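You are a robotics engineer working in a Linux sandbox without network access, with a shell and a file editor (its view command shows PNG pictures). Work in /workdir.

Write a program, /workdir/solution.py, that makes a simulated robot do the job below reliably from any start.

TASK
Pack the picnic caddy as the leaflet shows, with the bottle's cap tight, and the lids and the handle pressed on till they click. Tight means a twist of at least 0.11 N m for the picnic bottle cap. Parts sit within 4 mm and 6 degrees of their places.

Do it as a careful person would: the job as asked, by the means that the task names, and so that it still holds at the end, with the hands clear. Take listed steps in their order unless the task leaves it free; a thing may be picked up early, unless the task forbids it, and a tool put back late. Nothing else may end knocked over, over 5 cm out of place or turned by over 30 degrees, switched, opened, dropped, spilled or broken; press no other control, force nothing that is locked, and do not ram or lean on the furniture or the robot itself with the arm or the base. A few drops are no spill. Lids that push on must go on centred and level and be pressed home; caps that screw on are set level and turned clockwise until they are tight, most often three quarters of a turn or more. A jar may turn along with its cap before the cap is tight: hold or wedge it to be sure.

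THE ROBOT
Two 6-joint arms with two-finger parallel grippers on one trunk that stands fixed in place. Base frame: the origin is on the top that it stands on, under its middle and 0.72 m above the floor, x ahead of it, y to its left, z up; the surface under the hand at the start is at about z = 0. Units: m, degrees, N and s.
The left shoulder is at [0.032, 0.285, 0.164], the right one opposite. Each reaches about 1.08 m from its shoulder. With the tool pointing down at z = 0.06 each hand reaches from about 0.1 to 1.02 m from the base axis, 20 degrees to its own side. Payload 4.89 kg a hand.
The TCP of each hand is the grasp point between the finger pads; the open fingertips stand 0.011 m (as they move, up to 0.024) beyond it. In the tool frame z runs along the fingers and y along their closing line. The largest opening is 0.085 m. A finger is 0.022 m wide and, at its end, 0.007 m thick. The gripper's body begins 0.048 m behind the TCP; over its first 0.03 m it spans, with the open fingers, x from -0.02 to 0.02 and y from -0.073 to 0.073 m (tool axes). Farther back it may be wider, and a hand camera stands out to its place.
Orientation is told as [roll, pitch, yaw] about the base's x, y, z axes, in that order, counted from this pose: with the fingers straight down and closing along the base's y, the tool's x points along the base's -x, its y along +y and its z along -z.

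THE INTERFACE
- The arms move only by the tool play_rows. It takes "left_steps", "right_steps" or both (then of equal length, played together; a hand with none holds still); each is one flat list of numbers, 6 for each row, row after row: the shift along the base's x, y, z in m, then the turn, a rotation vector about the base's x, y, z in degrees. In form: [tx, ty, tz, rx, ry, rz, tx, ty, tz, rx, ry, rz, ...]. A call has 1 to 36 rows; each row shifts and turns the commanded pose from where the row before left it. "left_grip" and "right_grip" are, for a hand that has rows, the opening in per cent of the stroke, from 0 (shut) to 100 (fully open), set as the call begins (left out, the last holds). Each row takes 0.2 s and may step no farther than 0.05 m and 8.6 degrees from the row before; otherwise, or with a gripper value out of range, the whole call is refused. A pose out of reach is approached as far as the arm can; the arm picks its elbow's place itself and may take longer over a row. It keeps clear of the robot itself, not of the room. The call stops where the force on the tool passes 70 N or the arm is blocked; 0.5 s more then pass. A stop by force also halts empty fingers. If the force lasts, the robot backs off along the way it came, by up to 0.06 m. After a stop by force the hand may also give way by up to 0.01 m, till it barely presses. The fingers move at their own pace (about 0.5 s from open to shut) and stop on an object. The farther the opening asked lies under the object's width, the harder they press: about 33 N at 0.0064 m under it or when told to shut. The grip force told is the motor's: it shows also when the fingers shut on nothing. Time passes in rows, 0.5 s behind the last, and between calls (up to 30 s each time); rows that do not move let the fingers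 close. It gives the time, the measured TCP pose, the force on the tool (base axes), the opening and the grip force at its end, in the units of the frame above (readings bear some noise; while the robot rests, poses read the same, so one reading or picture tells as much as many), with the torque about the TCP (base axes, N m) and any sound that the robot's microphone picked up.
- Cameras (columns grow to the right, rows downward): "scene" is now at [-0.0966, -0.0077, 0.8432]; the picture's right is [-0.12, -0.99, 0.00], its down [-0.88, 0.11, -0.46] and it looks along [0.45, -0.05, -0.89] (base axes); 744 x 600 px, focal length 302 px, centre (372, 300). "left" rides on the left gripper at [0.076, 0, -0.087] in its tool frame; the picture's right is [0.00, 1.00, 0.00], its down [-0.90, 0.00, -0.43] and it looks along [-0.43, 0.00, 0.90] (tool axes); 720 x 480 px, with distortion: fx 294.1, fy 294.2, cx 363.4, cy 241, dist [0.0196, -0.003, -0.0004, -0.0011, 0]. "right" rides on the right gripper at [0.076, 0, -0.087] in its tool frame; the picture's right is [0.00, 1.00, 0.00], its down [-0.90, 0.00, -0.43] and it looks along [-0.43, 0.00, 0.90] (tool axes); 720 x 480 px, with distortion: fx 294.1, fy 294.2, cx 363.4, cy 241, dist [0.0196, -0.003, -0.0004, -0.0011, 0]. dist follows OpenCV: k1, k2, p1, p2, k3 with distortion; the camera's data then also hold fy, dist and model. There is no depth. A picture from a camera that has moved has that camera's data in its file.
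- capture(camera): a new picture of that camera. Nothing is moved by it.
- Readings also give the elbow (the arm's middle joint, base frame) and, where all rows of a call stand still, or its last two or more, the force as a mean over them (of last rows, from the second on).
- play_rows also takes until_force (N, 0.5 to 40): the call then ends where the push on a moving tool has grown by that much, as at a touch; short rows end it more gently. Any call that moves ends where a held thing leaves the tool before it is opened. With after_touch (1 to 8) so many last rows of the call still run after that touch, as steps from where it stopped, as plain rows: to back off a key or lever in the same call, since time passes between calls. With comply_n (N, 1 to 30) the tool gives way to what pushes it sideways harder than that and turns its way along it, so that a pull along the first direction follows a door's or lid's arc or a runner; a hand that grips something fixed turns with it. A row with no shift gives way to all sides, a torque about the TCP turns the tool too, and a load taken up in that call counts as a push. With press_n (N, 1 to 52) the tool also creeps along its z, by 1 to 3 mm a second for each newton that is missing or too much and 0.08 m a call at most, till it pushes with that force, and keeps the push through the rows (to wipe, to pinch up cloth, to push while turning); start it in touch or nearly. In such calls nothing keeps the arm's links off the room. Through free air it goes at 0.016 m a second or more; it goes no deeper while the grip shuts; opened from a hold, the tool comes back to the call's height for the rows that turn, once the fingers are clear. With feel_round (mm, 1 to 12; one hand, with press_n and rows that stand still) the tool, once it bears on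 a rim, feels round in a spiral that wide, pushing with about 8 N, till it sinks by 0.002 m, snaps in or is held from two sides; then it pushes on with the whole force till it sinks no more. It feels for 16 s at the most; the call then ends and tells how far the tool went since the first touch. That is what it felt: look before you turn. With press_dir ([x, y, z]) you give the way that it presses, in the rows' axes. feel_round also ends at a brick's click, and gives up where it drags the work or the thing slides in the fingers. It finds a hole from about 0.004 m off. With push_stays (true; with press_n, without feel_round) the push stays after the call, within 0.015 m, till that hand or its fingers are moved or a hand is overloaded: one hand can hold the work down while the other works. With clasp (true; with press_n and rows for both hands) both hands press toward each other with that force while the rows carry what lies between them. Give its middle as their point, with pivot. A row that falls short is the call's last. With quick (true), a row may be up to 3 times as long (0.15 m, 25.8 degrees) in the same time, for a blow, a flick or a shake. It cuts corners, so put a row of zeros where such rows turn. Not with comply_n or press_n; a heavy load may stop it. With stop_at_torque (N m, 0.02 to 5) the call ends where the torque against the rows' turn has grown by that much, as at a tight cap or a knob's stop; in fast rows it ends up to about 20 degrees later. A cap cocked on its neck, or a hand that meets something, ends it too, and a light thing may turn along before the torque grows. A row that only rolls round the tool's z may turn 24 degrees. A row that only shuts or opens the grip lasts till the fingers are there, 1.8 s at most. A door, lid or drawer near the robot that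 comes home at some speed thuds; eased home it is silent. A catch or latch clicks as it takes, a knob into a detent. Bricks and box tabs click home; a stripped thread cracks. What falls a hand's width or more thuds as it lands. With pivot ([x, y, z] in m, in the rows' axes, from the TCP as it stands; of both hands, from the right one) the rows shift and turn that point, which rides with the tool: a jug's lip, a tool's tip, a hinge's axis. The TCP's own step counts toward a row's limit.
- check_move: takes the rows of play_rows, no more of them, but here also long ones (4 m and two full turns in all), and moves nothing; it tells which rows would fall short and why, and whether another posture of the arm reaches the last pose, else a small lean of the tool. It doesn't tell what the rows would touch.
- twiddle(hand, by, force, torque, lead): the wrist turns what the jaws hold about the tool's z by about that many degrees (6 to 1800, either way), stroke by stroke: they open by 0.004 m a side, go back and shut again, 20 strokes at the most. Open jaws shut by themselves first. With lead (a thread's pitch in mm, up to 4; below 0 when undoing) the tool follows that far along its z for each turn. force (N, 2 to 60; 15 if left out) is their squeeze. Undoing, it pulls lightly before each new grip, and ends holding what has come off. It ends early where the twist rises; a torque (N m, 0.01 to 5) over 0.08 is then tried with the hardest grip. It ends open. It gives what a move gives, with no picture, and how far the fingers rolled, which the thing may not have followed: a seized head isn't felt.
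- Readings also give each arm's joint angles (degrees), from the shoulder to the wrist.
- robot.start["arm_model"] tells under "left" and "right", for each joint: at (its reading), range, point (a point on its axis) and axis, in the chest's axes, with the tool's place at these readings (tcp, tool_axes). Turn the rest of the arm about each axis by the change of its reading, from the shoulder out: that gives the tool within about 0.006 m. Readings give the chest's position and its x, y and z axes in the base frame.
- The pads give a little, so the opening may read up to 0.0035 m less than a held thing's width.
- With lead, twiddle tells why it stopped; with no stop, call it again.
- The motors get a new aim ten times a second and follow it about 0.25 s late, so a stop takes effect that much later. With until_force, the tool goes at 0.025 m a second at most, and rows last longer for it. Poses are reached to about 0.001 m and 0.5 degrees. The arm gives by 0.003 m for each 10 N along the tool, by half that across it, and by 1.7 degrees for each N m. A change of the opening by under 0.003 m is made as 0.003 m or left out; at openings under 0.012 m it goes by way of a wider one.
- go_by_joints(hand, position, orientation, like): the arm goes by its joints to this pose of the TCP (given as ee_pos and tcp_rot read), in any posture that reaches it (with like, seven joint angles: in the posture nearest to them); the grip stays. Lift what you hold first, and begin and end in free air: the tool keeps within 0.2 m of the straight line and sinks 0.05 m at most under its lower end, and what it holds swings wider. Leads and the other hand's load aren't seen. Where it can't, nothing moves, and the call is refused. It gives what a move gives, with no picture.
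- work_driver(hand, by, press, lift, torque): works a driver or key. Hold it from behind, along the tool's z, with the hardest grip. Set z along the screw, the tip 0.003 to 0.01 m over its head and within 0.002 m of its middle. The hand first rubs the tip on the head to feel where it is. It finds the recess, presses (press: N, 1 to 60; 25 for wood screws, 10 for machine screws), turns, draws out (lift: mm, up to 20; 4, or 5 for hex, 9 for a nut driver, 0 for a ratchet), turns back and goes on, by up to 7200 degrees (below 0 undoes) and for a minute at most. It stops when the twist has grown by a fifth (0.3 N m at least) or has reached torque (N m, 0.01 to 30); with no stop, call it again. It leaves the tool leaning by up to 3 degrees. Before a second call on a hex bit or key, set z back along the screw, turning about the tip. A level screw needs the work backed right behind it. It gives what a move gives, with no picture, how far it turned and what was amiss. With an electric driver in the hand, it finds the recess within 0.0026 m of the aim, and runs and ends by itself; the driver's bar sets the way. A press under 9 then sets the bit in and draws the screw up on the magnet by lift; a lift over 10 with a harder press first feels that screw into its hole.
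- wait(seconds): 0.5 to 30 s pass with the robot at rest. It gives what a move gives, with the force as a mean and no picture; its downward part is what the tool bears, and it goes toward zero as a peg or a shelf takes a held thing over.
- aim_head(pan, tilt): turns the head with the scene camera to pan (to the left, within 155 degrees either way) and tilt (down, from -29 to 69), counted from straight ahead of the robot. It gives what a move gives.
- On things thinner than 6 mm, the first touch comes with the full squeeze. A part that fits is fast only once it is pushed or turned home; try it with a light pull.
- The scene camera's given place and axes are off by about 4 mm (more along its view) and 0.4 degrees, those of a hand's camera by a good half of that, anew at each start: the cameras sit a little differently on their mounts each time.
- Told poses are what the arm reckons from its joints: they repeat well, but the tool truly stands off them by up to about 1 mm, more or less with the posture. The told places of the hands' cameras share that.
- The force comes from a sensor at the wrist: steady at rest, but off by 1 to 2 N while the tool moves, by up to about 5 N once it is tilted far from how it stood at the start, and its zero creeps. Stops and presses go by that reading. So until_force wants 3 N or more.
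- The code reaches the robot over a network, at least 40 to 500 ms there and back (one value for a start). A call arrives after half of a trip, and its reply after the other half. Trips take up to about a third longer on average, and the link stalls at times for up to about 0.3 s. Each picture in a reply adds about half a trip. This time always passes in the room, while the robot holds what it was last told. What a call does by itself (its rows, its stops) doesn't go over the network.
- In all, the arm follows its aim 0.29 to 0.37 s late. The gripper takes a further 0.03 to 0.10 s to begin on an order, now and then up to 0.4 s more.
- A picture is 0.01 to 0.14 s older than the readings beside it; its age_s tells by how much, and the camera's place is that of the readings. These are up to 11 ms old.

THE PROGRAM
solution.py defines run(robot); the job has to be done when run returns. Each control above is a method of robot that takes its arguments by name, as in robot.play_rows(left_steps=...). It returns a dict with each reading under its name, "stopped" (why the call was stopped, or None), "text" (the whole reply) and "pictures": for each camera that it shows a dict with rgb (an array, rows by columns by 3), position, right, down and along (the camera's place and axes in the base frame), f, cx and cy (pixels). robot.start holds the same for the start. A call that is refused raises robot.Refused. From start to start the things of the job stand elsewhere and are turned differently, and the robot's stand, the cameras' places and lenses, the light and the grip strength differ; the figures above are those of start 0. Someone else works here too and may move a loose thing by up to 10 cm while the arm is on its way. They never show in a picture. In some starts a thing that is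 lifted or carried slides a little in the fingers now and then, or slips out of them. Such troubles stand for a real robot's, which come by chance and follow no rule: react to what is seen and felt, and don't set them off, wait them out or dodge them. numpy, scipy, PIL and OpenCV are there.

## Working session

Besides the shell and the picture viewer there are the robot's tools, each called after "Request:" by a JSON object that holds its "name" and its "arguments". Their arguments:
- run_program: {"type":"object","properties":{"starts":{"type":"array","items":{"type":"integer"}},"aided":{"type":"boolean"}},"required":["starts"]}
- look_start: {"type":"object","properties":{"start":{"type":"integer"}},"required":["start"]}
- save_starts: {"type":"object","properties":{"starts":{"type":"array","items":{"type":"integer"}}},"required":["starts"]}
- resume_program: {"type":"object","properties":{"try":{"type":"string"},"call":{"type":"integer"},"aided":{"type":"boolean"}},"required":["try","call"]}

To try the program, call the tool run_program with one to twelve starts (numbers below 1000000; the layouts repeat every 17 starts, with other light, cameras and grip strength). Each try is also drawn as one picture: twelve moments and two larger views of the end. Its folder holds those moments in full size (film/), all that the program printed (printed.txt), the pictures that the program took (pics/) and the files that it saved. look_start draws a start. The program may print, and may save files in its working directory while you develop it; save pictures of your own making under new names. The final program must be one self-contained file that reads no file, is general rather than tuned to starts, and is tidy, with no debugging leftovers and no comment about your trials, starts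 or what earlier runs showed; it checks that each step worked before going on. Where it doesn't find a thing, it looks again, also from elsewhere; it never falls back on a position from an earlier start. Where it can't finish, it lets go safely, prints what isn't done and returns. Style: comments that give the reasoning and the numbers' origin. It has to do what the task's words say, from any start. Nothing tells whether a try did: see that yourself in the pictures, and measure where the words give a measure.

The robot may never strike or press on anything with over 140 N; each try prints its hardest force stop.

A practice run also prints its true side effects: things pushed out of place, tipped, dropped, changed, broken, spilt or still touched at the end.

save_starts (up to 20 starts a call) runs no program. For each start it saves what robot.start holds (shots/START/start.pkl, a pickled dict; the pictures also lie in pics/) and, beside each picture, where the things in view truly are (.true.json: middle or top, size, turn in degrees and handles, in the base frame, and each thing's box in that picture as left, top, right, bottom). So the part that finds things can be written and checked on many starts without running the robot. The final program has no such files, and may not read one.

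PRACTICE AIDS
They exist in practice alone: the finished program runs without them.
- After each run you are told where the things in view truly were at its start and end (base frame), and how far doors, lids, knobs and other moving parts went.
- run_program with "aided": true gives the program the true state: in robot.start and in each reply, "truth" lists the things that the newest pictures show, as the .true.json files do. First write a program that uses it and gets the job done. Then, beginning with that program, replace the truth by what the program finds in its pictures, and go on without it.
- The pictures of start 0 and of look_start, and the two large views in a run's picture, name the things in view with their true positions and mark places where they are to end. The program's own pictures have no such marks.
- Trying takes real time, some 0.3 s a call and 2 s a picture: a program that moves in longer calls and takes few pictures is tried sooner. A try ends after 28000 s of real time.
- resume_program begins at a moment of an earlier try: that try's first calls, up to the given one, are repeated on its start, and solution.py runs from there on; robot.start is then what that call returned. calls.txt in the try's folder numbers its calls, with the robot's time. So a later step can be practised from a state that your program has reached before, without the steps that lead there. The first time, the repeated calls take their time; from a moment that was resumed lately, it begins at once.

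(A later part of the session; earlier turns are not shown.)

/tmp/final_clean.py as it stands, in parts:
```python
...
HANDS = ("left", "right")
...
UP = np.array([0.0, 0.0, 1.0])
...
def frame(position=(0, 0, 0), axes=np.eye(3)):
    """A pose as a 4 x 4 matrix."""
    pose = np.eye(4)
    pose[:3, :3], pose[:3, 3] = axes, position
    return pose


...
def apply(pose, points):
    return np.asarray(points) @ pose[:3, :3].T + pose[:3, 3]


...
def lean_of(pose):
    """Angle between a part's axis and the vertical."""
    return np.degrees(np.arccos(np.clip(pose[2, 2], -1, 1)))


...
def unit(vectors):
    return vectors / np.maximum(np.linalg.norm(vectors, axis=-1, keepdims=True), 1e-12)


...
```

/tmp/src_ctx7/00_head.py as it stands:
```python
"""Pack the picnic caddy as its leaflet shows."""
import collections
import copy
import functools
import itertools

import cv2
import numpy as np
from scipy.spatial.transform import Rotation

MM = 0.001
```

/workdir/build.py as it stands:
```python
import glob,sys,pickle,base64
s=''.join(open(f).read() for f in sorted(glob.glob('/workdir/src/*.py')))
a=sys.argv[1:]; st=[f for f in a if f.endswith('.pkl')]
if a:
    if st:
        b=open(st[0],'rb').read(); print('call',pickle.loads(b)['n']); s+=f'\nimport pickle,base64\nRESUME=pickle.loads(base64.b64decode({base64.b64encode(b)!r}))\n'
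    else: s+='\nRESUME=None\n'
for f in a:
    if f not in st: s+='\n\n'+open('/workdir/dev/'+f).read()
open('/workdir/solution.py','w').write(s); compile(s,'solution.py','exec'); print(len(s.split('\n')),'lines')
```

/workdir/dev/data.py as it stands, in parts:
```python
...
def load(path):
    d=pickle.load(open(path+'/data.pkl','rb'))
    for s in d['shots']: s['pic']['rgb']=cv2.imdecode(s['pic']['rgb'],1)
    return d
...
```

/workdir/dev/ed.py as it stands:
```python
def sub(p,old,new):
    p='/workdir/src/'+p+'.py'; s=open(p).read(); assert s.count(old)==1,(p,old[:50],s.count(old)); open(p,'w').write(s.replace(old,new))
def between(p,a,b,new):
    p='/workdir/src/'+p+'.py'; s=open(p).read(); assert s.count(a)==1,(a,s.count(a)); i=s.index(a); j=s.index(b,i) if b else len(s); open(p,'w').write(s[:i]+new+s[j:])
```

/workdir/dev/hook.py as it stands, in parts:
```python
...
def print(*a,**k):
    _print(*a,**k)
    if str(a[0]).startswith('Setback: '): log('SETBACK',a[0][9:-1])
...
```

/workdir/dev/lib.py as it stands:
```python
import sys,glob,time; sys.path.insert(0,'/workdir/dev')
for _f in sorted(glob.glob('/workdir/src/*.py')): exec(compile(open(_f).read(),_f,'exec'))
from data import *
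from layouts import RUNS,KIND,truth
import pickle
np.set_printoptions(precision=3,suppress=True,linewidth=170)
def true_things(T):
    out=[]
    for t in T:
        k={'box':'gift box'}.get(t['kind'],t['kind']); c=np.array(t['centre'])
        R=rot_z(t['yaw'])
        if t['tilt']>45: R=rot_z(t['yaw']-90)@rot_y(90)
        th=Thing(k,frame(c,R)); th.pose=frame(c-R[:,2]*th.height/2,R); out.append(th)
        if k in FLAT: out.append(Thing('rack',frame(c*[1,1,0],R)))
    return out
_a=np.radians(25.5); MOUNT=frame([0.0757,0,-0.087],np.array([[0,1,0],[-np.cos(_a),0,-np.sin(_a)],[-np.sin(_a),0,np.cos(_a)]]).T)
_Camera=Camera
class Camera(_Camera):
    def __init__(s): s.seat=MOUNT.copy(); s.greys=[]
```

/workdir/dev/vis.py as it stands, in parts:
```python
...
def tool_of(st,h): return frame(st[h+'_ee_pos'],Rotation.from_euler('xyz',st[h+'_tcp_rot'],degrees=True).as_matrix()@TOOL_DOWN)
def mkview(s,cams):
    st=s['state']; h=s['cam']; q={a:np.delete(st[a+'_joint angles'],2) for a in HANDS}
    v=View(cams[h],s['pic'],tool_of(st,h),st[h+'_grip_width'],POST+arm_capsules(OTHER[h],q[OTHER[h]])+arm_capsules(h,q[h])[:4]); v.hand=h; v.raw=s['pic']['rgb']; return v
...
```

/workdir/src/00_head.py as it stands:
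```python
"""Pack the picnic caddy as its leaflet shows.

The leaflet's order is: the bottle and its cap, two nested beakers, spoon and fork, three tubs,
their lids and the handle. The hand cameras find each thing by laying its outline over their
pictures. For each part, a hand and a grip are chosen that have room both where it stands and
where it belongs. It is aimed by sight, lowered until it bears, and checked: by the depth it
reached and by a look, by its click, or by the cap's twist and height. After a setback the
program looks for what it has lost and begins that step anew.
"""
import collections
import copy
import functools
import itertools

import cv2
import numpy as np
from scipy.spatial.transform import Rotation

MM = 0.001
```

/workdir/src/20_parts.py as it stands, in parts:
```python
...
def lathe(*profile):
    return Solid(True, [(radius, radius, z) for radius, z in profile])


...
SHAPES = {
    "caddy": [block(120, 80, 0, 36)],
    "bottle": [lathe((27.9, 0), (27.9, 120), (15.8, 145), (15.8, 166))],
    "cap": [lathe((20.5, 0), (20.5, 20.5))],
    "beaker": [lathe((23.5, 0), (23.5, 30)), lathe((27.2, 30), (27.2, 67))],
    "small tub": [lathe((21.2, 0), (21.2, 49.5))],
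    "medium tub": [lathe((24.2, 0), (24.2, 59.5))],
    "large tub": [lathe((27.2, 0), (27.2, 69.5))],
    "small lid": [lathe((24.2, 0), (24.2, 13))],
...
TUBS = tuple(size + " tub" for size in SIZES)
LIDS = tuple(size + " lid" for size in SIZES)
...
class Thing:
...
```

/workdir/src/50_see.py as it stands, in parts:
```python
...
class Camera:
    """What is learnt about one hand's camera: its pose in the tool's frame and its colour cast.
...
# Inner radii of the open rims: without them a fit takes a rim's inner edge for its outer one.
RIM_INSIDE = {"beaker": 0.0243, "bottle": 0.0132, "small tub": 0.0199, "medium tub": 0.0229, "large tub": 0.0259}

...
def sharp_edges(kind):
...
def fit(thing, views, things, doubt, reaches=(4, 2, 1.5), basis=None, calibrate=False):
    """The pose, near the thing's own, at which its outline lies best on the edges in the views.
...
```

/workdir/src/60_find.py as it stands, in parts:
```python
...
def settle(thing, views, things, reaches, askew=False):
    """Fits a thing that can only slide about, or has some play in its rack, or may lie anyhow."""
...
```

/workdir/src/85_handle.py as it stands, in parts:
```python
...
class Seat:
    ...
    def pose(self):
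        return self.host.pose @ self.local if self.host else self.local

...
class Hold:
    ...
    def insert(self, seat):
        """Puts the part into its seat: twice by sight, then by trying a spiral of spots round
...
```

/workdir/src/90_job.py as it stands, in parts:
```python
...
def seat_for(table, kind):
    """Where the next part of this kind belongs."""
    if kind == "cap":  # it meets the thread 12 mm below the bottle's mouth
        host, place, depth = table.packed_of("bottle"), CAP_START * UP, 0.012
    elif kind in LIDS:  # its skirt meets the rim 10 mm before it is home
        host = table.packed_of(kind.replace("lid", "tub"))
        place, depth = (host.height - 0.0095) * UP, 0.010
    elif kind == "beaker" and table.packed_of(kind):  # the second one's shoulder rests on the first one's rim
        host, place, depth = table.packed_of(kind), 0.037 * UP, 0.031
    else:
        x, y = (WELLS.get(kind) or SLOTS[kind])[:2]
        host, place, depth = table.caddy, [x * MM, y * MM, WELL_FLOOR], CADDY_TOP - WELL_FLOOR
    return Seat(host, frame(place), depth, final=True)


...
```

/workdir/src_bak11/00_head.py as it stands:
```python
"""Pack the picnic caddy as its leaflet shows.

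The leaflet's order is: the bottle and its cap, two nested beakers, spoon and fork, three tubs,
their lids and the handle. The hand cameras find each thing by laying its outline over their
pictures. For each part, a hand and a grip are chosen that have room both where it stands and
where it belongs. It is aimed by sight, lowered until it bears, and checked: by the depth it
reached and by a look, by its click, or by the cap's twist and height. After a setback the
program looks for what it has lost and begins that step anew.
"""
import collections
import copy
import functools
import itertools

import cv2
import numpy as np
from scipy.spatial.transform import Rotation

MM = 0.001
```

```bash
cd /workdir && awk '/DROP at wall beaker/{f=1} f' runs/043_start8/log.txt | grep -v "play_" | head -75 | cut -c1-170
```

```text
DROP at wall beaker [787.14 -74.57  27.42] [-0.99  0.02  0.12] wall 0.8255164672724518 guess 0.8141258087220877
SETBACK the beaker was laid at the wall
#111 capture right shot32
#114 capture right shot33
#117 capture right shot34
   search ['beaker'] 3 5s []
   offers [(0.02, 'beaker', [567.0, 155.0, 99.0], 106), (0.0, 'beaker', [597.0, 52.0, 81.0], 90)]
   search ['beaker'] 3 6s []
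   offers [(0.02, 'beaker', [567.0, 155.0, 99.0], 106), (0.0, 'beaker', [597.0, 52.0, 81.0], 90)]
== pack the beaker
   plan right lean 45 cost 3.38
#122 capture right shot35
     fit beaker d=[-0.87  0.48  0.  ] r=[0. 0. 0.] share=0.73 n=112 err=[-2.2  0.9 -0.5]
     fit beaker d=[-0.88  0.47  0.  ] r=[0. 0. 0.] share=0.72 n=112 err=[-2.2  0.9 -0.5]
#124 capture right shot36
     fit beaker d=[-0.92  0.53  0.  ] r=[0. 0. 0.] share=0.61 n=112 err=[-3.1  1.4 -0.5]
     fit beaker d=[-0.92  0.54  0.  ] r=[0. 0. 0.] share=0.61 n=112 err=[-3.1  1.4 -0.5]
#130 capture right shot37
     fit beaker d=[-1.38  0.03 -0.05] r=[-0.  0. -0.] share=0.64 n=84 err=[-0.4 -3.1  0.4]
     fit beaker d=[-0.01  0.5  -1.88] r=[-0.    0.53 -0.  ] share=0.76 n=83 err=[ 0.  -0.9  0.7]
     fit caddy d=[ 0.18 -0.43 -0.08] r=[0.   0.   0.02] share=0.91 n=112 err=[-0.1 -0.1 -0.1]
#132 capture right shot38
     fit caddy d=[-0.03  0.17 -0.06] r=[0.   0.   0.01] share=0.91 n=119 err=[-0.1 -0.3 -0.1]
   short [ 0.27  0.14 30.64]
#139 capture right shot39
     fit beaker d=[-2.2  -0.15 -0.06] r=[-0. -0.  0.] share=0.62 n=84 err=[-0.5 -3.9  0. ]
     fit beaker d=[-0.46  0.54 -2.41] r=[-0.    0.64 -0.  ] share=0.75 n=83 err=[ 0.2 -1.   0.5]
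     fit caddy d=[-0.17 -0.02  0.36] r=[ 0.  0. -0.] share=0.92 n=112 err=[ 0.1 -0.3  0.2]
#141 capture right shot40
     fit caddy d=[ 0.09  0.   -0.15] r=[0.   0.   0.02] share=0.91 n=121 err=[-0.  -0.3  0.1]
   short [-0.37  0.55 30.79]
   short [-0.09  0.33 29.78]
   short [ 0.83  0.98 30.02]
   short [ 0.18  0.85 30.2 ]
   short [-0.3  -0.07 29.5 ]
   short [ 0.51  0.03 30.28]
   short [ 0.33 -0.44 30.02]
   short [-0.1   0.63 29.6 ]
   short [ 0.1   0.08 30.5 ]
   short [-0.26 -0.25 29.58]
   short [-0.62 -1.16 29.02]
   short [ 0.03  0.02 31.2 ]
   short [-0.08  0.64 29.7 ]
   short [ 0.5  -0.02 30.5 ]
   short [-0.26 -0.4  29.8 ]
   stopover [ 176.87 -463.59    0.  ] 0.0
   short [0.01 0.07 0.58]
SETBACK the beaker does not go into its place
== pack the beaker
   plan right lean 45 cost 3.21
#229 capture right shot41
     fit beaker d=[ 2.32 -2.39  0.  ] r=[0. 0. 0.] share=0.70 n=114 err=[-1.8  0.1 -0.5]
     fit beaker d=[-0.12 -0.68  0.  ] r=[0. 0. 0.] share=0.40 n=114 err=[-4.2  1.8 -0.5]
#231 capture right shot42
     fit beaker d=[-1.01  0.71  0.  ] r=[0. 0. 0.] share=0.63 n=114 err=[-2.8  0.8 -0.5]
     fit beaker d=[-0.99  0.69  0.  ] r=[0. 0. 0.] share=0.62 n=114 err=[-2.8  0.8 -0.5]
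#237 capture right shot43
     fit beaker d=[-1.19 -0.15 -0.05] r=[-0. -0.  0.] share=0.63 n=88 err=[-0.8 -3.4  0.1]
     fit beaker d=[ 0.23  0.31 -1.91] r=[-0.    0.51  0.  ] share=0.74 n=87 err=[-0.4 -1.   0.4]
     fit caddy d=[ 0.21 -0.15 -0.19] r=[0. 0. 0.] share=0.92 n=112 err=[-0.2 -0.1 -0.1]
#239 capture right shot44
     fit caddy d=[-0.15  0.    0.08] r=[0.   0.   0.01] share=0.91 n=121 err=[-0.1 -0.1 -0. ]
   short [ 0.1  -0.36 30.71]
#246 capture right shot45
     fit beaker d=[-2.06 -0.34 -0.06] r=[-0.    0.02 -0.  ] share=0.61 n=90 err=[-0.6 -4.6 -0. ]
     fit beaker d=[-0.23  0.33 -2.48] r=[-0.    0.71 -0.  ] share=0.74 n=87 err=[ 0.  -1.6  0.4]
     fit caddy d=[-0.11  0.12 -0.08] r=[0.   0.   0.01] share=0.92 n=112 err=[ 0.  -0.2 -0.1]
#248 capture right shot46
     fit caddy d=[ 0.16 -0.07  0.21] r=[ 0.  0. -0.] share=0.91 n=121 err=[-0.1 -0.2  0.1]
   short [-0.13 -0.81 30.49]
   short [-0.24 -0.15 30.1 ]
   short [-0.03 -1.01 28.92]
   short [-0.2   0.49 30.78]
   short [ 0.34 -0.14 30.1 ]
   short [-0.04 -0.35 29.9 ]
```

```bash
cd /workdir && ls -la runs/*/data.pkl | awk '{print $9}' | sed 's/runs.//; s/.data.pkl//' | tr '\n' ' '; echo; cat dev/t_hand.py | head -40; sed -n 1,40p src/10_kin.py | grep -n "def \|^[A-Z_]* =" ; grep -n "^def " src/00_head.py src/10_kin.py
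```

```text
004_start0 004_start12 005_start1 005_start2 005_start3 005_start4 005_start5 005_start6 005_start7 005_start8 005_start9 006_start10 006_start11 006_start13 006_start14 006_start15 006_start16 006_start17 006_start29 007_start1 009_start12 009_start15 010_start15 011_start15 012_start15 013_start15 014_start15 015_start15 016_start15 018_start15 019_start2 019_start3 019_start6 019_start7 020_start0 020_start13 020_start14 020_start7 023_start38 023_start46 024_start52 024_start53 024_start54 024_start64 026_start18 026_start22 026_start25 026_start26 027_start69 027_start73 027_start76 027_start77 027_start78 028_start11 028_start14 028_start15 028_start16 029_start14 029_start15 029_start16 029_start3 030_start14 030_start15 030_start16 030_start3 031_start100 031_start101 031_start87 031_start90 031_start96 031_start99 032_start1 032_start12 032_start4 032_start8 033_start12 034_start12 035_start10 035_start2 035_start6 035_start7 035_start9 036_start11 036_start13 036_start17 036_start5 037_start10 037_start13 037_start17 037_start7 039_start205 040_start205 040_start208 040_start7 043_start12 043_start219 043_start3 043_start8 
# repeatability of in-hand fits from perturbed starts; error relative to the caddy's error in the same picture (tool axes)
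from vis import *
rng=np.random.default_rng(0)
def cases(runs,kinds):
    for run in runs:
        for i,s in enumerate(load(glob.glob('/workdir/runs/'+run+'*')[0])['shots']):
            F=s.get('fits',[])
            if len(F)>=2 and F[0]['kind']==s['tag'] and F[0]['kind'] in kinds and s['truth'] and F[0]['n']: yield run,i,s
def test(runs,kinds,reaches=(6,4,2,1.5),wide=True):
    for run,i,s in cases(runs,kinds):
        cams={x:Camera() for x in HANDS}; cams[s['cam']].seat=s['seat']; v=mkview(s,cams); F=s['fits']; f=F[0]; B=f['basis']; k=f['kind']
        T=[Thing(kk,p) for kk,p in s['things']]; me=min([t for t in T if t.kind==k],key=lambda t:np.linalg.norm(t.pose-f['after'])); T.remove(me)
        C=[g for g in F if g['kind']=='caddy'][0]; cerr=apply(C['after'],0.018*UP)-[t for t in s['truth'] if t['kind']=='caddy'][0]['centre']
        tc=min([np.array(t['centre']) for t in s['truth'] if t['kind']==k],key=lambda c:np.linalg.norm(c-me.middle))+cerr*[1,1,0]
        P0=shifted(f['before'],tc-apply(f['before'],me.height/2*UP)); E=[];S=[];W=[];SW=[]
        for j in range(8):
            th=Thing(k,shifted(P0,B[:3,:3]@(rng.normal(size=3)*[1.0,0.8,0])*MM))
            P,sh,n=fit(th,[v],T,f['doubt'],reaches,B); E.append((apply(P,th.height/2*UP)-tc)@B[:3,:3]/MM); S.append(sh)
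            if wide and th.is_round:
                P,sh,n=fit(th,[v],T,np.maximum(f['doubt'],[4,0,4,0,5,0]),(14,9,6,4,2,1.5),B); W.append((apply(P,th.height/2*UP)-tc)@B[:3,:3]/MM); SW.append(sh)
        np.set_printoptions(precision=1,floatmode='fixed',sign=' ')
        print(run,i,k,'near',np.median(E,0),'sd',np.std(E,0)[:2],f'sh {np.min(S):.2f}-{np.max(S):.2f}',*(('| wide',np.median(W,0),'sd',np.std(W,0),f'gain {np.max(np.array(SW)-S):.2f}') if W else ()))
if __name__=='__main__':
    test(['016'],TUBS)
    RIM_INSIDE.update({'small tub':0.0197,'medium tub':0.0227,'large tub':0.0257}); sharp_edges.cache_clear(); print()
    test(['016'],TUBS)
    print(); test(['016','014'],LIDS+('cap','beaker','fork','spoon'))
6:ARM_BASE = np.array([0.06, -0.42, 0.164])  # where the first two joint axes cross
12:JOINT_LOW = np.array([-160.0, -80.0, 14.0, -55.0, 15.0, -171.0])
13:JOINT_HIGH = np.array([160.0, 105.0, 160.0, 260.0, 165.0, 171.0])
14:HANDS = ("left", "right")
15:OTHER = {"left": "right", "right": "left"}
16:MIRROR = {"left": np.array([1.0, -1.0, 1.0]), "right": np.ones(3)}
17:UP = np.array([0.0, 0.0, 1.0])
18:TOOL_DOWN = np.diag([-1.0, 1.0, -1.0])  # the tool's axes at roll = pitch = yaw = 0
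19:STROKE = 0.085
20:CAMERA_PLACE = np.array([0.076, 0.0, -0.087])  # in the tool's frame
23:def rot_z(degrees):
27:def rot_y(degrees):
31:def frame(position=(0, 0, 0), axes=np.eye(3)):
38:def shifted(pose, shift):
src/10_kin.py:23:def rot_z(degrees):
src/10_kin.py:27:def rot_y(degrees):
src/10_kin.py:31:def frame(position=(0, 0, 0), axes=np.eye(3)):
src/10_kin.py:38:def shifted(pose, shift):
src/10_kin.py:43:def apply(pose, points):
src/10_kin.py:47:def yaw_of(pose):
src/10_kin.py:51:def lean_of(pose):
src/10_kin.py:56:def is_level(pose):
src/10_kin.py:61:def wrap(degrees):
src/10_kin.py:65:def unit(vectors):
src/10_kin.py:69:def arm_chain(hand, joints):
src/10_kin.py:107:def solve_joints(hand, poses):
src/10_kin.py:134:def tip_reach(opening):
```

```bash
cd /workdir && cat > dev/t_lean.py <<'E'
# in-hand fits of round parts held by leaning grips: tool-aligned doubts against plumb-aligned ones; error is horizontal, relative to the caddy's in the same picture
from vis import *
import os
np.set_printoptions(precision=1,floatmode='fixed',sign=' ')
R=[]
for d in sorted(glob.glob('/workdir/runs/0[234]*')):
    if int(os.path.basename(d)[:3])<26 or not os.path.exists(d+'/data.pkl'): continue
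    S=pickle.load(open(d+'/data.pkl','rb'))['shots']; last=None
    for i,s in enumerate(S):
        F=s.get('fits',[])
        if not(len(F)>=3 and F[0]['kind']==F[1]['kind']==s['tag'] and s['truth'] and F[0]['n'] and list(F[1]['doubt'])[0]==4 and F[2]['kind']=='caddy'): continue
        f=F[0]; B=f['basis']; k=f['kind']; lean=np.degrees(np.arccos(abs(B[2,2]))); lying=f['doubt'][2]>1
        if lean<12 or lying or lean_of(f['before'])>5: continue
        cams={x:Camera() for x in HANDS}; cams[s['cam']].seat=s['seat']; s['pic']['rgb']=cv2.imdecode(s['pic']['rgb'],1); v=mkview(s,cams)
        T=[Thing(kk,p) for kk,p in s['things']]; me=min([t for t in T if t.kind==k],key=lambda t:np.linalg.norm(t.pose-f['after'])); T.remove(me)
        tt=[t for t in s['truth'] if t['kind']=='caddy']; tk=[np.array(t['centre']) for t in s['truth'] if t['kind']==k]
        if not tt or not tk: continue
        cerr=apply(F[2]['after'],0.018*UP)-tt[0]['centre']; tc=min(tk,key=lambda c:np.linalg.norm(c-me.middle))+cerr*[1,1,0]
        z=-f['before'][:3,2]; y=unit(B[:3,1]-z*(z@B[:3,1])); P=frame(B[:3,3],np.c_[np.cross(y,z),y,z])
        def err(pose): return (apply(pose,me.height/2*UP)-tc)@P[:3,:3]/MM
        out=[]
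        for basis,doubt in ((B,f['doubt']),(P,f['doubt']),(P,[2,1,0.7,.1,.2,0])):
            p,sh,n=fit(Thing(k,f['before']),[v],T,doubt,(6,4,2,1.5),basis); out.append((err(p),sh))
        R.append([np.linalg.norm(e[:2]) for e in (err(f['before']),*[o[0] for o in out])])
        print(os.path.basename(d),i,k,f'lean {lean:.0f}','prior',err(f['before']),*[f'| {e[:2]} {sh:.2f}' for e,sh in out])
R=np.array(R); print(len(R),'median',np.median(R,0),'90%',np.percentile(R,90,axis=0))
E
cd dev && OMP_NUM_THREADS=1 timeout 560 python t_lean.py | tail -70
```

```text
026_start25 73 beaker lean 45 prior [-1.9  0.5 -0.1] | [-2.2 -0.1] 0.76 | [-1.9 -0.1] 0.76 | [-1.7 -0.1] 0.81
028_start11 112 large tub lean 20 prior [-0.4 -0.3  0.6] | [-0.6 -0.3] 0.45 | [-0.6 -0.3] 0.45 | [-0.6 -0.2] 0.44
028_start14 50 cap lean 15 prior [-0.3  0.5  0.2] | [-0.0  0.7] 0.69 | [-0.0  0.7] 0.71 | [-0.2  0.7] 0.71
029_start14 71 cap lean 15 prior [ 0.3  0.9 -0.0] | [ 0.1  0.1] 0.57 | [-0.1  0.3] 0.58 | [-0.6  0.5] 0.61
029_start16 43 cap lean 15 prior [ 0.2  1.2  0.4] | [ 0.1  0.4] 0.66 | [ 0.1  0.4] 0.66 | [ 0.2  0.4] 0.66
029_start3 53 beaker lean 20 prior [-0.4  0.0  1.1] | [-1.2  0.5] 0.72 | [-1.3  0.5] 0.69 | [-0.8  0.4] 0.75
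030_start14 37 cap lean 15 prior [-0.8  0.2 -0.4] | [-0.7 -0.1] 0.66 | [-0.6 -0.1] 0.66 | [-0.7 -0.1] 0.64
030_start15 125 small lid lean 15 prior [ 0.1 -0.1  0.8] | [-0.3  0.3] 0.63 | [-0.6  0.4] 0.66 | [-1.2  0.0] 0.69
030_start15 137 large lid lean 15 prior [ 0.2 -0.5 -0.0] | [-0.1 -0.3] 0.79 | [-0.2 -0.3] 0.79 | [-0.3 -0.3] 0.80
030_start3 47 beaker lean 20 prior [-0.6  0.2  0.8] | [-1.3  0.3] 0.75 | [-1.4  0.3] 0.73 | [-0.9  0.2] 0.78
032_start1 46 cap lean 30 prior [-0.1 -0.1 -0.1] | [-0.2 -0.0] 0.71 | [-0.1 -0.0] 0.71 | [ 0.0 -0.0] 0.71
032_start1 60 beaker lean 32 prior [-1.4  0.6  0.5] | [-2.1  0.1] 0.84 | [-2.3  0.1] 0.83 | [-1.9  0.1] 0.84
032_start12 40 bottle lean 20 prior [-0.7 -0.1  0.0] | [-0.6 -0.2] 0.57 | [-0.7 -0.2] 0.57 | [-0.8 -0.2] 0.58
032_start4 107 small tub lean 20 prior [-0.5  0.7  0.1] | [-1.0  0.2] 0.41 | [-1.2  0.2] 0.43 | [-1.0  0.2] 0.41
032_start4 130 small lid lean 15 prior [ 1.3 -0.7 -0.8] | [ 1.5  0.0] 0.51 | [ 1.5 -0.0] 0.53 | [ 1.3  0.0] 0.48
032_start4 132 small lid lean 15 prior [ 0.9 -0.7  0.2] | [ 0.6  0.1] 0.58 | [ 0.5  0.0] 0.58 | [ 0.6  0.1] 0.58
032_start4 136 medium lid lean 15 prior [-0.0 -0.6 -0.2] | [-0.0 -0.1] 0.61 | [-0.0 -0.1] 0.61 | [-0.0 -0.1] 0.62
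032_start4 140 large lid lean 30 prior [ 2.5  1.8 -6.9] | [ 2.8  2.1] 0.12 | [ 3.1  2.0] 0.13 | [ 3.1  2.0] 0.13
032_start8 55 beaker lean 45 prior [-3.1  0.3  0.4] | [-3.9 -0.2] 0.64 | [-2.3  0.1] 0.66 | [-1.7  0.2] 0.74
032_start8 57 beaker lean 46 prior [-2.6  0.2  1.2] | [-2.8 -0.2] 0.35 | [-3.0 -0.4] 0.34 | [-3.2 -0.4] 0.36
035_start2 41 cap lean 30 prior [ 1.2  0.1 -0.3] | [ 0.8  0.1] 0.66 | [ 0.3  0.1] 0.63 | [ 1.4  0.2] 0.69
035_start2 126 small lid lean 15 prior [ 0.5  0.6 -0.0] | [ 0.4  0.1] 0.59 | [ 0.3  0.1] 0.59 | [ 0.1  0.1] 0.59
035_start9 119 large tub lean 20 prior [-0.3  0.2 -0.1] | [-0.4 -0.1] 0.48 | [-0.4 -0.1] 0.49 | [-0.4 -0.0] 0.49
036_start11 41 cap lean 15 prior [ 0.2  0.1 -0.2] | [ 0.3 -0.1] 0.85 | [ 0.4 -0.1] 0.86 | [ 0.5 -0.1] 0.86
037_start7 54 beaker lean 20 prior [-0.6 -0.8  0.6] | [-1.2 -0.5] 0.79 | [-1.2 -0.5] 0.79 | [-0.6 -0.4] 0.87
039_start205 57 beaker lean 32 prior [-1.5 -1.0  0.3] | [-2.2 -0.7] 0.77 | [-2.7 -0.7] 0.74 | [-1.9 -0.6] 0.78
040_start205 52 beaker lean 32 prior [-1.5 -0.2  0.4] | [-2.1  0.1] 0.81 | [-2.1  0.1] 0.78 | [-1.7  0.1] 0.83
040_start208 71 small tub lean 20 prior [ 0.2  0.5  0.2] | [-0.3  0.2] 0.39 | [-0.4  0.3] 0.40 | [-0.3  0.2] 0.39
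040_start208 95 medium lid lean 15 prior [ 0.2  1.0  0.6] | [-0.2  1.0] 0.67 | [-0.3  1.0] 0.68 | [-0.4  1.0] 0.68
040_start208 99 large lid lean 30 prior [ 0.2  0.2  0.2] | [ 0.3  0.2] 0.63 | [ 0.3  0.2] 0.62 | [ 0.3  0.2] 0.63
040_start7 40 beaker lean 20 prior [-0.2  0.5  0.1] | [-0.5  0.3] 0.82 | [-0.5  0.3] 0.83 | [-0.2  0.3] 0.85
043_start12 29 beaker lean 20 prior [-1.4  0.3  0.9] | [-2.0  0.6] 0.81 | [-2.1  0.6] 0.80 | [-1.7  0.6] 0.81
043_start12 31 beaker lean 21 prior [-1.5 -0.7 -1.1] | [-0.6 -0.3] 0.70 | [-0.4 -0.2] 0.66 | [-1.6 -0.4] 0.82
043_start3 33 beaker lean 20 prior [-1.4 -0.3  0.5] | [-2.0 -0.2] 0.72 | [-2.1 -0.2] 0.71 | [-1.6 -0.2] 0.75
043_start8 37 beaker lean 45 prior [-2.1 -0.3  0.6] | [-3.0 -0.3] 0.64 | [-1.8  0.0] 0.63 | [-1.1  0.1] 0.74
043_start8 39 beaker lean 45 prior [-2.1 -0.5  1.6] | [-3.6 -0.6] 0.62 | [-2.2 -0.2] 0.47 | [-1.2 -0.0] 0.71
043_start8 43 beaker lean 45 prior [-2.4 -0.5  0.8] | [-3.2 -0.6] 0.63 | [-1.6 -0.3] 0.66 | [-1.1 -0.2] 0.73
043_start8 45 beaker lean 45 prior [-2.9 -0.3  1.5] | [-4.3 -0.7] 0.61 | [-2.6 -0.2] 0.51 | [-1.6 -0.1] 0.71
043_start8 49 beaker lean 45 prior [-0.3  0.5  0.3] | [-0.0  0.4] 0.92 | [-0.0  0.4] 0.93 | [ 0.0  0.4] 0.93
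39 median [ 1.0  0.8  0.7  1.0] 90% [ 2.5  3.3  2.4  1.9]
```

```bash
cd /workdir && cat > dev/t_beak.py <<'E'
# standing beakers seen by leaning hands: which profile fits best, and with what error along the line of sight
from vis import *
import os
np.set_printoptions(precision=1,floatmode='fixed',sign=' ')
C=[]
for d in sorted(glob.glob('/workdir/runs/0[234]*')):
    if int(os.path.basename(d)[:3])<26 or not os.path.exists(d+'/data.pkl'): continue
    S=pickle.load(open(d+'/data.pkl','rb'))['shots']; seen=0
    for i,s in enumerate(S):
        F=s.get('fits',[])
        if not(len(F)==2 and F[0]['kind']==F[1]['kind']=='beaker' and s['truth'] and F[0]['n'] and F[0]['doubt'][0]==6 and lean_of(F[0]['before'])<1 and F[1]['share']>0.5): continue
        cams={x:Camera() for x in HANDS}; cams[s['cam']].seat=s['seat']; s['pic']['rgb']=cv2.imdecode(s['pic']['rgb'],1); v=mkview(s,cams)
        T=[Thing(kk,p) for kk,p in s['things']]; tk=[np.array(t['centre']) for t in s['truth'] if t['kind']=='beaker']
        if not tk: continue
        tc=min(tk,key=lambda c:np.linalg.norm(c[:2]-F[1]['after'][:2,3])); sight=tc-v.pose[:3,3]
        ang=np.degrees(np.arccos(-unit(sight)[2]))
        if ang<40 and seen>0: continue
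        seen+=1; v.rgb=v.rgb.astype(np.float32); del v.raw; v.lens={k:x for k,x in v.lens.items() if k!='rgb'}
        C.append((v,T,tc,unit(sight*[1,1,0]),ang))
print(len(C),np.histogram([c[4] for c in C],[0,25,40,55,70,90])[0])
def trial(r0,r1,z1,top,rin=24.3):
    SHAPES['beaker']=[lathe((r0,0),(r0,z1)),lathe((r1,z1),(r1,top))]; RIM_INSIDE['beaker']=rin*MM; sharp_edges.cache_clear(); out=[]
    for v,T,tc,u,ang in C:
        p,sh,n=settle(Thing('beaker',frame(tc*[1,1,0])),[v],T,(6,3,2,1.5)); out.append((ang,(p[:3,3]-tc)@u/MM,sh))
    o=np.array(out); print((r0,r1,z1,top,rin),*[f'| {lo}-{hi}: {np.median(o[m,1]):5.1f} sh {o[m,2].mean():.3f}' for lo,hi in ((0,40),(40,55),(55,90)) if (m:=(o[:,0]>=lo)&(o[:,0]<hi)).any()],flush=True)
for a in [(23.5,27.2,30,67),(23.5,27.2,30,68),(23.5,27.2,30,69),(23.5,27.2,30,66),(23.5,27.2,31,68),(23.5,27.2,32,68),(23.5,27.2,29,68),(23.5,26.7,30,67),(23.5,26.7,30,68),(23.5,27.7,30,68),(23,27.2,30,68),(24,27.2,30,68)]: trial(*a)
E
cd dev && OMP_NUM_THREADS=1 timeout 560 python t_beak.py
```

```text
47 [ 33   0   9   5   0]
(23.5, 27.2, 30, 67, 24.3) | 0-40:   0.6 sh 0.887 | 40-55:   1.7 sh 0.807 | 55-90:   2.9 sh 0.694
(23.5, 27.2, 30, 68, 24.3) | 0-40:   0.3 sh 0.785 | 40-55:   0.4 sh 0.762 | 55-90:   0.9 sh 0.792
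(23.5, 27.2, 30, 69, 24.3) | 0-40:  -0.0 sh 0.630 | 40-55:  -0.4 sh 0.548 | 55-90:  -0.5 sh 0.555
(23.5, 27.2, 30, 66, 24.3) | 0-40:   1.1 sh 0.854 | 40-55:   2.9 sh 0.565 | 55-90:   3.0 sh 0.480
(23.5, 27.2, 31, 68, 24.3) | 0-40:   0.3 sh 0.792 | 40-55:   0.4 sh 0.773 | 55-90:   0.9 sh 0.805
(23.5, 27.2, 32, 68, 24.3) | 0-40:   0.2 sh 0.798 | 40-55:   0.3 sh 0.785 | 55-90:   0.9 sh 0.804
(23.5, 27.2, 29, 68, 24.3) | 0-40:   0.3 sh 0.777 | 40-55:   0.3 sh 0.758 | 55-90:   0.9 sh 0.789
(23.5, 26.7, 30, 67, 24.3) | 0-40:   0.5 sh 0.711 | 40-55:   1.7 sh 0.621 | 55-90:   2.4 sh 0.579
(23.5, 26.7, 30, 68, 24.3) | 0-40:   0.1 sh 0.764 | 40-55:   0.5 sh 0.679 | 55-90:   0.9 sh 0.678
(23.5, 27.7, 30, 68, 24.3) | 0-40:   0.7 sh 0.568 | 40-55:   0.6 sh 0.584 | 55-90:   1.2 sh 0.681
(23, 27.2, 30, 68, 24.3) | 0-40:   0.2 sh 0.795 | 40-55:   0.4 sh 0.768 | 55-90:   0.9 sh 0.801
(24, 27.2, 30, 68, 24.3) | 0-40:   0.2 sh 0.767 | 40-55:   0.4 sh 0.737 | 55-90:   0.9 sh 0.763
```

```bash
cd /workdir && sed -n 70,76p src/20_parts.py && cat > dev/t_prof.py <<'E'
# standing round parts seen from the hover: error along the line of sight and share, for trial profiles
from vis import *
import os
def gather(kinds):
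    C={k:[] for k in kinds}
    for d in sorted(glob.glob('/workdir/runs/0[234]*')):
        if int(os.path.basename(d)[:3])<26 or not os.path.exists(d+'/data.pkl'): continue
        S=pickle.load(open(d+'/data.pkl','rb'))['shots']; seen=collections.Counter()
        for i,s in enumerate(S):
            F=s.get('fits',[])
            if not(len(F)==2 and F[0]['kind']==F[1]['kind'] and F[0]['kind'] in kinds and s['truth'] and F[0]['n'] and F[0]['doubt'][0]==6 and lean_of(F[0]['before'])<1 and F[1]['share']>0.4 and abs(F[0]['before'][2,3])<0.001): continue
            k=F[0]['kind']; tk=[t for t in s['truth'] if t['kind']==k and t['tilt']<2]
            if not tk: continue
            tc=min([np.array(t['centre']) for t in tk],key=lambda c:np.linalg.norm(c[:2]-F[1]['after'][:2,3]))
            cams={x:Camera() for x in HANDS}; cams[s['cam']].seat=s['seat']; sight=tc-(tool_of(s['state'],s['cam'])@s['seat'])[:3,3]
            ang=np.degrees(np.arccos(-unit(sight)[2]))
            if ang<33 and (seen[k]>0 or sum(c[4]<33 for c in C[k])>=24): continue
            s['pic']['rgb']=cv2.imdecode(s['pic']['rgb'],1); v=mkview(s,cams); seen[k]+=1; del v.raw; v.lens={a:x for a,x in v.lens.items() if a!='rgb'}
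            C[k].append((v,[Thing(kk,p) for kk,p in s['things']],tc,unit(sight*[1,1,0]),ang))
    return C
def trial(C,k,shape,label,rin=None):
    SHAPES[k]=shape
    if rin: RIM_INSIDE[k]=rin*MM
    sharp_edges.cache_clear(); out=[]
    for v,T,tc,u,ang in C[k]:
        p,sh,n=settle(Thing(k,frame(tc*[1,1,0])),[v],T,(6,3,2,1.5)); out.append((ang,(p[:3,3]-tc)@u/MM,sh))
    o=np.array(out); print(k,label,rin,*[f'| {lo}-{hi} n{m.sum()}: {np.median(o[m,1]):5.1f} sh {o[m,2].mean():.3f}' for lo,hi in ((0,33),(33,55),(55,90)) if (m:=(o[:,0]>=lo)&(o[:,0]<hi)).any()],flush=True)
if __name__=='__main__':
    C=gather(['beaker']); print({round(c[2][2],4) for c in C['beaker']})
    for r0,r1,z1,top,rin in [(23.5,27,31,68,24),(23.5,27,31,68,23.7),(23.3,27,32,68,24),(23.3,26.9,32,68,23.8),(23.3,27,32,68.3,23.9),(23,27,32,68,24),(23,27,33,68,24),(23,27,34,68,24)]:
        trial(C,'beaker',[lathe((r0,0),(r0,z1)),lathe((r1,z1),(r1,top))],(r0,r1,z1,top),rin)
    for group,base in ((TUBS,[(21.2,49.5,19.9),(24.2,59.5,22.9),(27.2,69.5,25.9)]),(LIDS,[(24.2,13,None),(27.2,13,None),(30.2,13,None)])):
        C=gather(group)
        for k,(r,h,rin) in zip(group,base):
            print({round(c[2][2],4) for c in C[k]})
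            for dr,dh in ((0,0),(-0.15,0.5),(-0.2,1)): trial(C,k,[lathe((r+dr,0),(r+dr,h+dh))],(round(r+dr,2),h+dh),rin and round(rin+dr,2))
E
cd dev && OMP_NUM_THREADS=1 timeout 570 python t_prof.py
```

```text
# Shapes in mm, measured in close pictures. A thing's origin is the middle of its foot; flat
# parts are wide along their x.
SHAPES = {
    "caddy": [block(120, 80, 0, 36)],
    "bottle": [lathe((27.9, 0), (27.9, 120), (15.8, 145), (15.8, 166))],
    "cap": [lathe((20.5, 0), (20.5, 20.5))],
    "beaker": [lathe((23.5, 0), (23.5, 30)), lathe((27.2, 30), (27.2, 67))],
{np.float64(0.034)}
beaker (23.5, 27, 31, 68) 24 | 0-33 n24:   0.1 sh 0.877 | 33-55 n22:   0.4 sh 0.795 | 55-90 n5:   0.7 sh 0.779
beaker (23.5, 27, 31, 68) 23.7 | 0-33 n24:   0.1 sh 0.803 | 33-55 n22:   0.4 sh 0.730 | 55-90 n5:   0.7 sh 0.726
beaker (23.3, 27, 32, 68) 24 | 0-33 n24:   0.0 sh 0.887 | 33-55 n22:   0.4 sh 0.806 | 55-90 n5:   0.7 sh 0.783
beaker (23.3, 26.9, 32, 68) 23.8 | 0-33 n24:  -0.0 sh 0.844 | 33-55 n22:   0.4 sh 0.763 | 55-90 n5:   0.6 sh 0.739
beaker (23.3, 27, 32, 68.3) 23.9 | 0-33 n24:  -0.1 sh 0.868 | 33-55 n22:   0.0 sh 0.795 | 55-90 n5:   0.0 sh 0.801
beaker (23, 27, 32, 68) 24 | 0-33 n24:   0.0 sh 0.893 | 33-55 n22:   0.4 sh 0.816 | 55-90 n5:   0.7 sh 0.785
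beaker (23, 27, 33, 68) 24 | 0-33 n24:   0.0 sh 0.888 | 33-55 n22:   0.4 sh 0.798 | 55-90 n5:   0.7 sh 0.772
beaker (23, 27, 34, 68) 24 | 0-33 n24:   0.0 sh 0.881 | 33-55 n22:   0.4 sh 0.788 | 55-90 n5:   0.7 sh 0.773
{np.float64(0.025)}
small tub (21.2, 49.5) 19.9 | 0-33 n17:   0.4 sh 0.645 | 33-55 n9:   0.6 sh 0.645 | 55-90 n3:   1.3 sh 0.618
small tub (21.05, 50.0) 19.75 | 0-33 n17:   0.1 sh 0.641 | 33-55 n9:  -0.0 sh 0.642 | 55-90 n3:   0.4 sh 0.623
small tub (21.0, 50.5) 19.7 | 0-33 n17:  -0.1 sh 0.636 | 33-55 n9:  -0.4 sh 0.632 | 55-90 n3:  -0.4 sh 0.591
{np.float64(0.03)}
medium tub (24.2, 59.5) 22.9 | 0-33 n19:   0.3 sh 0.726 | 33-55 n4:   0.7 sh 0.510
medium tub (24.05, 60.0) 22.75 | 0-33 n19:   0.1 sh 0.715 | 33-55 n4:  -0.3 sh 0.509
medium tub (24.0, 60.5) 22.7 | 0-33 n19:  -0.2 sh 0.716 | 33-55 n4:  -0.8 sh 0.478
{np.float64(0.035)}
large tub (27.2, 69.5) 25.9 | 0-33 n20:   0.5 sh 0.699 | 33-55 n6:   0.4 sh 0.469
large tub (27.05, 70.0) 25.75 | 0-33 n20:   0.3 sh 0.690 | 33-55 n6:   0.0 sh 0.466
large tub (27.0, 70.5) 25.7 | 0-33 n20:   0.0 sh 0.689 | 33-55 n6:  -0.1 sh 0.464
{np.float64(0.007)}
small lid (24.2, 13) None | 0-33 n17:  -0.2 sh 0.795 | 33-55 n10:   0.5 sh 0.750
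small lid (24.05, 13.5) None | 0-33 n17:  -0.4 sh 0.807 | 33-55 n10:   0.1 sh 0.771
small lid (24.0, 14) None | 0-33 n17:  -0.6 sh 0.798 | 33-55 n10:  -0.2 sh 0.751
{np.float64(0.007)}
medium lid (27.2, 13) None | 0-33 n15:  -0.2 sh 0.763 | 33-55 n4:   0.2 sh 0.610
medium lid (27.05, 13.5) None | 0-33 n15:  -0.4 sh 0.774 | 33-55 n4:   0.2 sh 0.619
medium lid (27.0, 14) None | 0-33 n15:  -0.7 sh 0.767 | 33-55 n4:  -0.0 sh 0.637
{np.float64(0.007)}
large lid (30.2, 13) None | 0-33 n14:  -0.0 sh 0.764 | 33-55 n8:  -0.1 sh 0.671
large lid (30.05, 13.5) None | 0-33 n14:  -0.3 sh 0.780 | 33-55 n8:  -0.2 sh 0.690
large lid (30.0, 14) None | 0-33 n14:  -0.5 sh 0.768 | 33-55 n8:  -0.5 sh 0.650
```

```bash
cd /workdir && cat > /tmp/e.py <<'E'
import sys; sys.path.insert(0,'/workdir/dev')
from ed import *
sub('20_parts','[lathe((23.5, 0), (23.5, 30)), lathe((27.2, 30), (27.2, 67))]','[lathe((23.3, 0), (23.3, 31)), lathe((27, 31), (27, 68))]')
sub('20_parts','"small tub": [lathe((21.2, 0), (21.2, 49.5))]','"small tub": [lathe((21.1, 0), (21.1, 50))]')
sub('20_parts','"medium tub": [lathe((24.2, 0), (24.2, 59.5))]','"medium tub": [lathe((24.1, 0), (24.1, 60))]')
sub('20_parts','"large tub": [lathe((27.2, 0), (27.2, 69.5))]','"large tub": [lathe((27.1, 0), (27.1, 70))]')
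sub('50_see','{"beaker": 0.0243, "bottle": 0.0132, "small tub": 0.0199, "medium tub": 0.0229, "large tub": 0.0259}','{"beaker": 0.024, "bottle": 0.0132, "small tub": 0.0198, "medium tub": 0.0228, "large tub": 0.0258}')
sub('90_job','place, depth = (host.height - 0.0095) * UP, 0.010','place, depth = (host.height - 0.010) * UP, 0.010')
E
python /tmp/e.py; cd dev; (OMP_NUM_THREADS=1 timeout 560 python t_lean.py | grep "beaker\|tub\|median") & cat > t_prof2.py <<'E'
from t_prof import *
C=gather(['bottle','cap'])
print({round(c[2][2],4) for c in C['cap']},{round(c[2][2],4) for c in C['bottle']})
for r,h in ((20.5,20.5),(20.4,21),(20.3,21.5),(20.3,22)): trial(C,'cap',[lathe((r,0),(r,h))],(r,h))
for h,r in ((166,15.8),(165,15.8),(167,15.8)): trial(C,'bottle',[lathe((27.9,0),(27.9,120),(r,145),(r,h))],(r,h))
E
OMP_NUM_THREADS=1 timeout 560 python t_prof2.py; wait
```

```text
{np.float64(0.011)} {np.float64(0.083)}
cap (20.5, 20.5) None | 0-33 n24:  -0.1 sh 0.856 | 33-55 n14:   0.3 sh 0.834
cap (20.4, 21) None | 0-33 n24:  -0.3 sh 0.864 | 33-55 n14:  -0.2 sh 0.829
026_start25 73 beaker lean 45 prior [-1.9  0.5 -0.6] | [-1.7 -0.0] 0.71 | [-2.5  0.3] 0.76 | [-2.6  0.3] 0.76
028_start11 112 large tub lean 20 prior [-0.4 -0.3  0.4] | [-0.0 -0.3] 0.43 | [ 0.1 -0.3] 0.43 | [-1.5 -0.4] 0.37
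029_start3 53 beaker lean 20 prior [-0.4  0.0  0.6] | [-0.3  0.4] 0.69 | [-0.1  0.4] 0.69 | [ 0.1  0.4] 0.69
030_start3 47 beaker lean 20 prior [-0.6  0.2  0.3] | [-0.4  0.3] 0.72 | [-0.3  0.2] 0.73 | [-0.0  0.2] 0.72
032_start1 60 beaker lean 32 prior [-1.4  0.6 -0.0] | [-1.2 -0.0] 0.78 | [-1.1 -0.0] 0.78 | [-1.2 -0.0] 0.78
032_start4 107 small tub lean 20 prior [-0.5  0.7 -0.1] | [-0.5  0.2] 0.40 | [-0.5  0.2] 0.39 | [-0.4  0.2] 0.41
032_start8 55 beaker lean 45 prior [-3.1  0.3 -0.1] | [-2.9 -0.1] 0.68 | [-2.4  0.1] 0.71 | [-2.3  0.1] 0.69
032_start8 57 beaker lean 46 prior [-2.6  0.2  0.7] | [-3.3 -0.6] 0.65 | [-2.2 -0.0] 0.67 | [-2.0 -0.1] 0.73
035_start9 119 large tub lean 20 prior [-0.3  0.2 -0.3] | [ 0.1 -0.1] 0.50 | [ 0.3 -0.1] 0.49 | [-0.7 -0.2] 0.40
037_start7 54 beaker lean 20 prior [-0.6 -0.8  0.1] | [-0.4 -0.5] 0.76 | [-0.2 -0.5] 0.77 | [ 0.2 -0.4] 0.77
039_start205 57 beaker lean 32 prior [-1.5 -1.0 -0.2] | [-1.4 -0.7] 0.75 | [-1.4 -0.7] 0.76 | [-1.7 -0.7] 0.77
040_start205 52 beaker lean 32 prior [-1.5 -0.2 -0.1] | [-1.2  0.0] 0.77 | [-0.8  0.1] 0.77 | [-0.8  0.2] 0.78
040_start208 71 small tub lean 20 prior [ 0.2  0.5 -0.1] | [ 0.2  0.2] 0.38 | [ 0.3  0.2] 0.38 | [ 0.3  0.2] 0.40
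040_start7 40 beaker lean 20 prior [-0.2  0.5 -0.4] | [ 0.3  0.3] 0.77 | [ 0.5  0.3] 0.77 | [ 0.6  0.3] 0.77
043_start12 29 beaker lean 20 prior [-1.4  0.3  0.4] | [-1.1  0.6] 0.75 | [-1.0  0.6] 0.75 | [-1.1  0.6] 0.75
043_start12 31 beaker lean 21 prior [-1.5 -0.7 -1.6] | [ 0.6 -0.3] 0.64 | [ 1.4 -0.0] 0.49 | [-0.3 -0.4] 0.71
043_start3 33 beaker lean 20 prior [-1.4 -0.3  0.0] | [-1.2 -0.1] 0.71 | [-1.0 -0.1] 0.70 | [-1.0 -0.1] 0.70
043_start8 37 beaker lean 45 prior [-2.1 -0.3  0.1] | [-2.1 -0.3] 0.70 | [-1.8 -0.2] 0.71 | [-1.7 -0.2] 0.70
043_start8 39 beaker lean 45 prior [-2.1 -0.5  1.1] | [-2.8 -0.5] 0.64 | [-2.0 -0.3] 0.67 | [-1.7 -0.3] 0.70
043_start8 43 beaker lean 45 prior [-2.4 -0.5  0.3] | [-2.3 -0.6] 0.67 | [-2.0 -0.5] 0.70 | [-1.9 -0.5] 0.69
043_start8 45 beaker lean 45 prior [-2.9 -0.3  1.0] | [-3.4 -0.7] 0.63 | [-2.7 -0.5] 0.67 | [-2.4 -0.4] 0.69
043_start8 49 beaker lean 45 prior [-0.3  0.5 -0.2] | [-0.2  0.4] 0.89 | [-0.1  0.4] 0.90 | [-0.1  0.4] 0.89
39 median [ 1.0  0.6  0.6  0.8] 90% [ 2.5  2.9  2.3  2.1]
cap (20.3, 21.5) None | 0-33 n24:  -0.6 sh 0.865 | 33-55 n14:  -0.7 sh 0.811
cap (20.3, 22) None | 0-33 n24:  -0.8 sh 0.836 | 33-55 n14:  -1.2 sh 0.747
bottle (15.8, 166) None | 0-33 n24:  -0.6 sh 0.669 | 33-55 n3:  -0.3 sh 0.607 | 55-90 n1:   2.0 sh 0.463
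bottle (15.8, 165) None | 0-33 n24:   0.0 sh 0.682 | 33-55 n3:   2.1 sh 0.605 | 55-90 n1:   2.1 sh 0.342
bottle (15.8, 167) None | 0-33 n24:  -1.1 sh 0.636 | 33-55 n3:  -0.5 sh 0.486 | 55-90 n1:   2.4 sh 0.358
```

```bash
cd /workdir && python build.py && python -m py_compile solution.py && awk 'length>120' solution.py | wc -l && grep -c -i "truth\|RESUME\|SPY" solution.py; cp solution.py /tmp/final_v3.py; cp solution.py dev/final_v3.py; diff /tmp/final_v2.py solution.py
```

```text
2093 lines
0
0
234,237c234,237
<     "beaker": [lathe((23.5, 0), (23.5, 30)), lathe((27.2, 30), (27.2, 67))],
<     "small tub": [lathe((21.2, 0), (21.2, 49.5))],
<     "medium tub": [lathe((24.2, 0), (24.2, 59.5))],
<     "large tub": [lathe((27.2, 0), (27.2, 69.5))],
---
>     "beaker": [lathe((23.3, 0), (23.3, 31)), lathe((27, 31), (27, 68))],
>     "small tub": [lathe((21.1, 0), (21.1, 50))],
>     "medium tub": [lathe((24.1, 0), (24.1, 60))],
>     "large tub": [lathe((27.1, 0), (27.1, 70))],
248c248
<     "wall": [block(10, 1500, 0, 1500)],
---
>     "wall": [block(200, 1500, 0, 1500)],
851c851
< RIM_INSIDE = {"beaker": 0.0243, "bottle": 0.0132, "small tub": 0.0199, "medium tub": 0.0229, "large tub": 0.0259}
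---
> RIM_INSIDE = {"beaker": 0.024, "bottle": 0.0132, "small tub": 0.0198, "medium tub": 0.0228, "large tub": 0.0258}
1180,1181c1180,1182
<             hollow = ("caddy", "rack") if thing.kind in FLAT else ("caddy",)
<             solid = [other for other in things + found if other.kind not in hollow]
---
>             # A part may reach into the caddy or a rack, and past where the wall was guessed to be.
>             passable = ("caddy", "wall", "rack") if thing.kind in FLAT else ("caddy", "wall")
>             solid = [other for other in things + found if other.kind not in passable]
1421a1423,1424
>             for wall in (fixture for fixture in self.fixtures if fixture.kind == "wall"):  # it is behind all things
>                 wall.pose[0, 3] -= min(wall.distance(apply(thing.pose, thing.skin)).min(), 0)
1543c1546
<         self.fixtures += [Thing("wall", frame([points[:, 0].max() + 0.02, 0, 0])),
---
>         self.fixtures += [Thing("wall", frame([points[:, 0].max() + 0.21, 0, 0])),
1913c1916
<         place, depth = (host.height - 0.0095) * UP, 0.010
---
>         place, depth = (host.height - 0.010) * UP, 0.010
```

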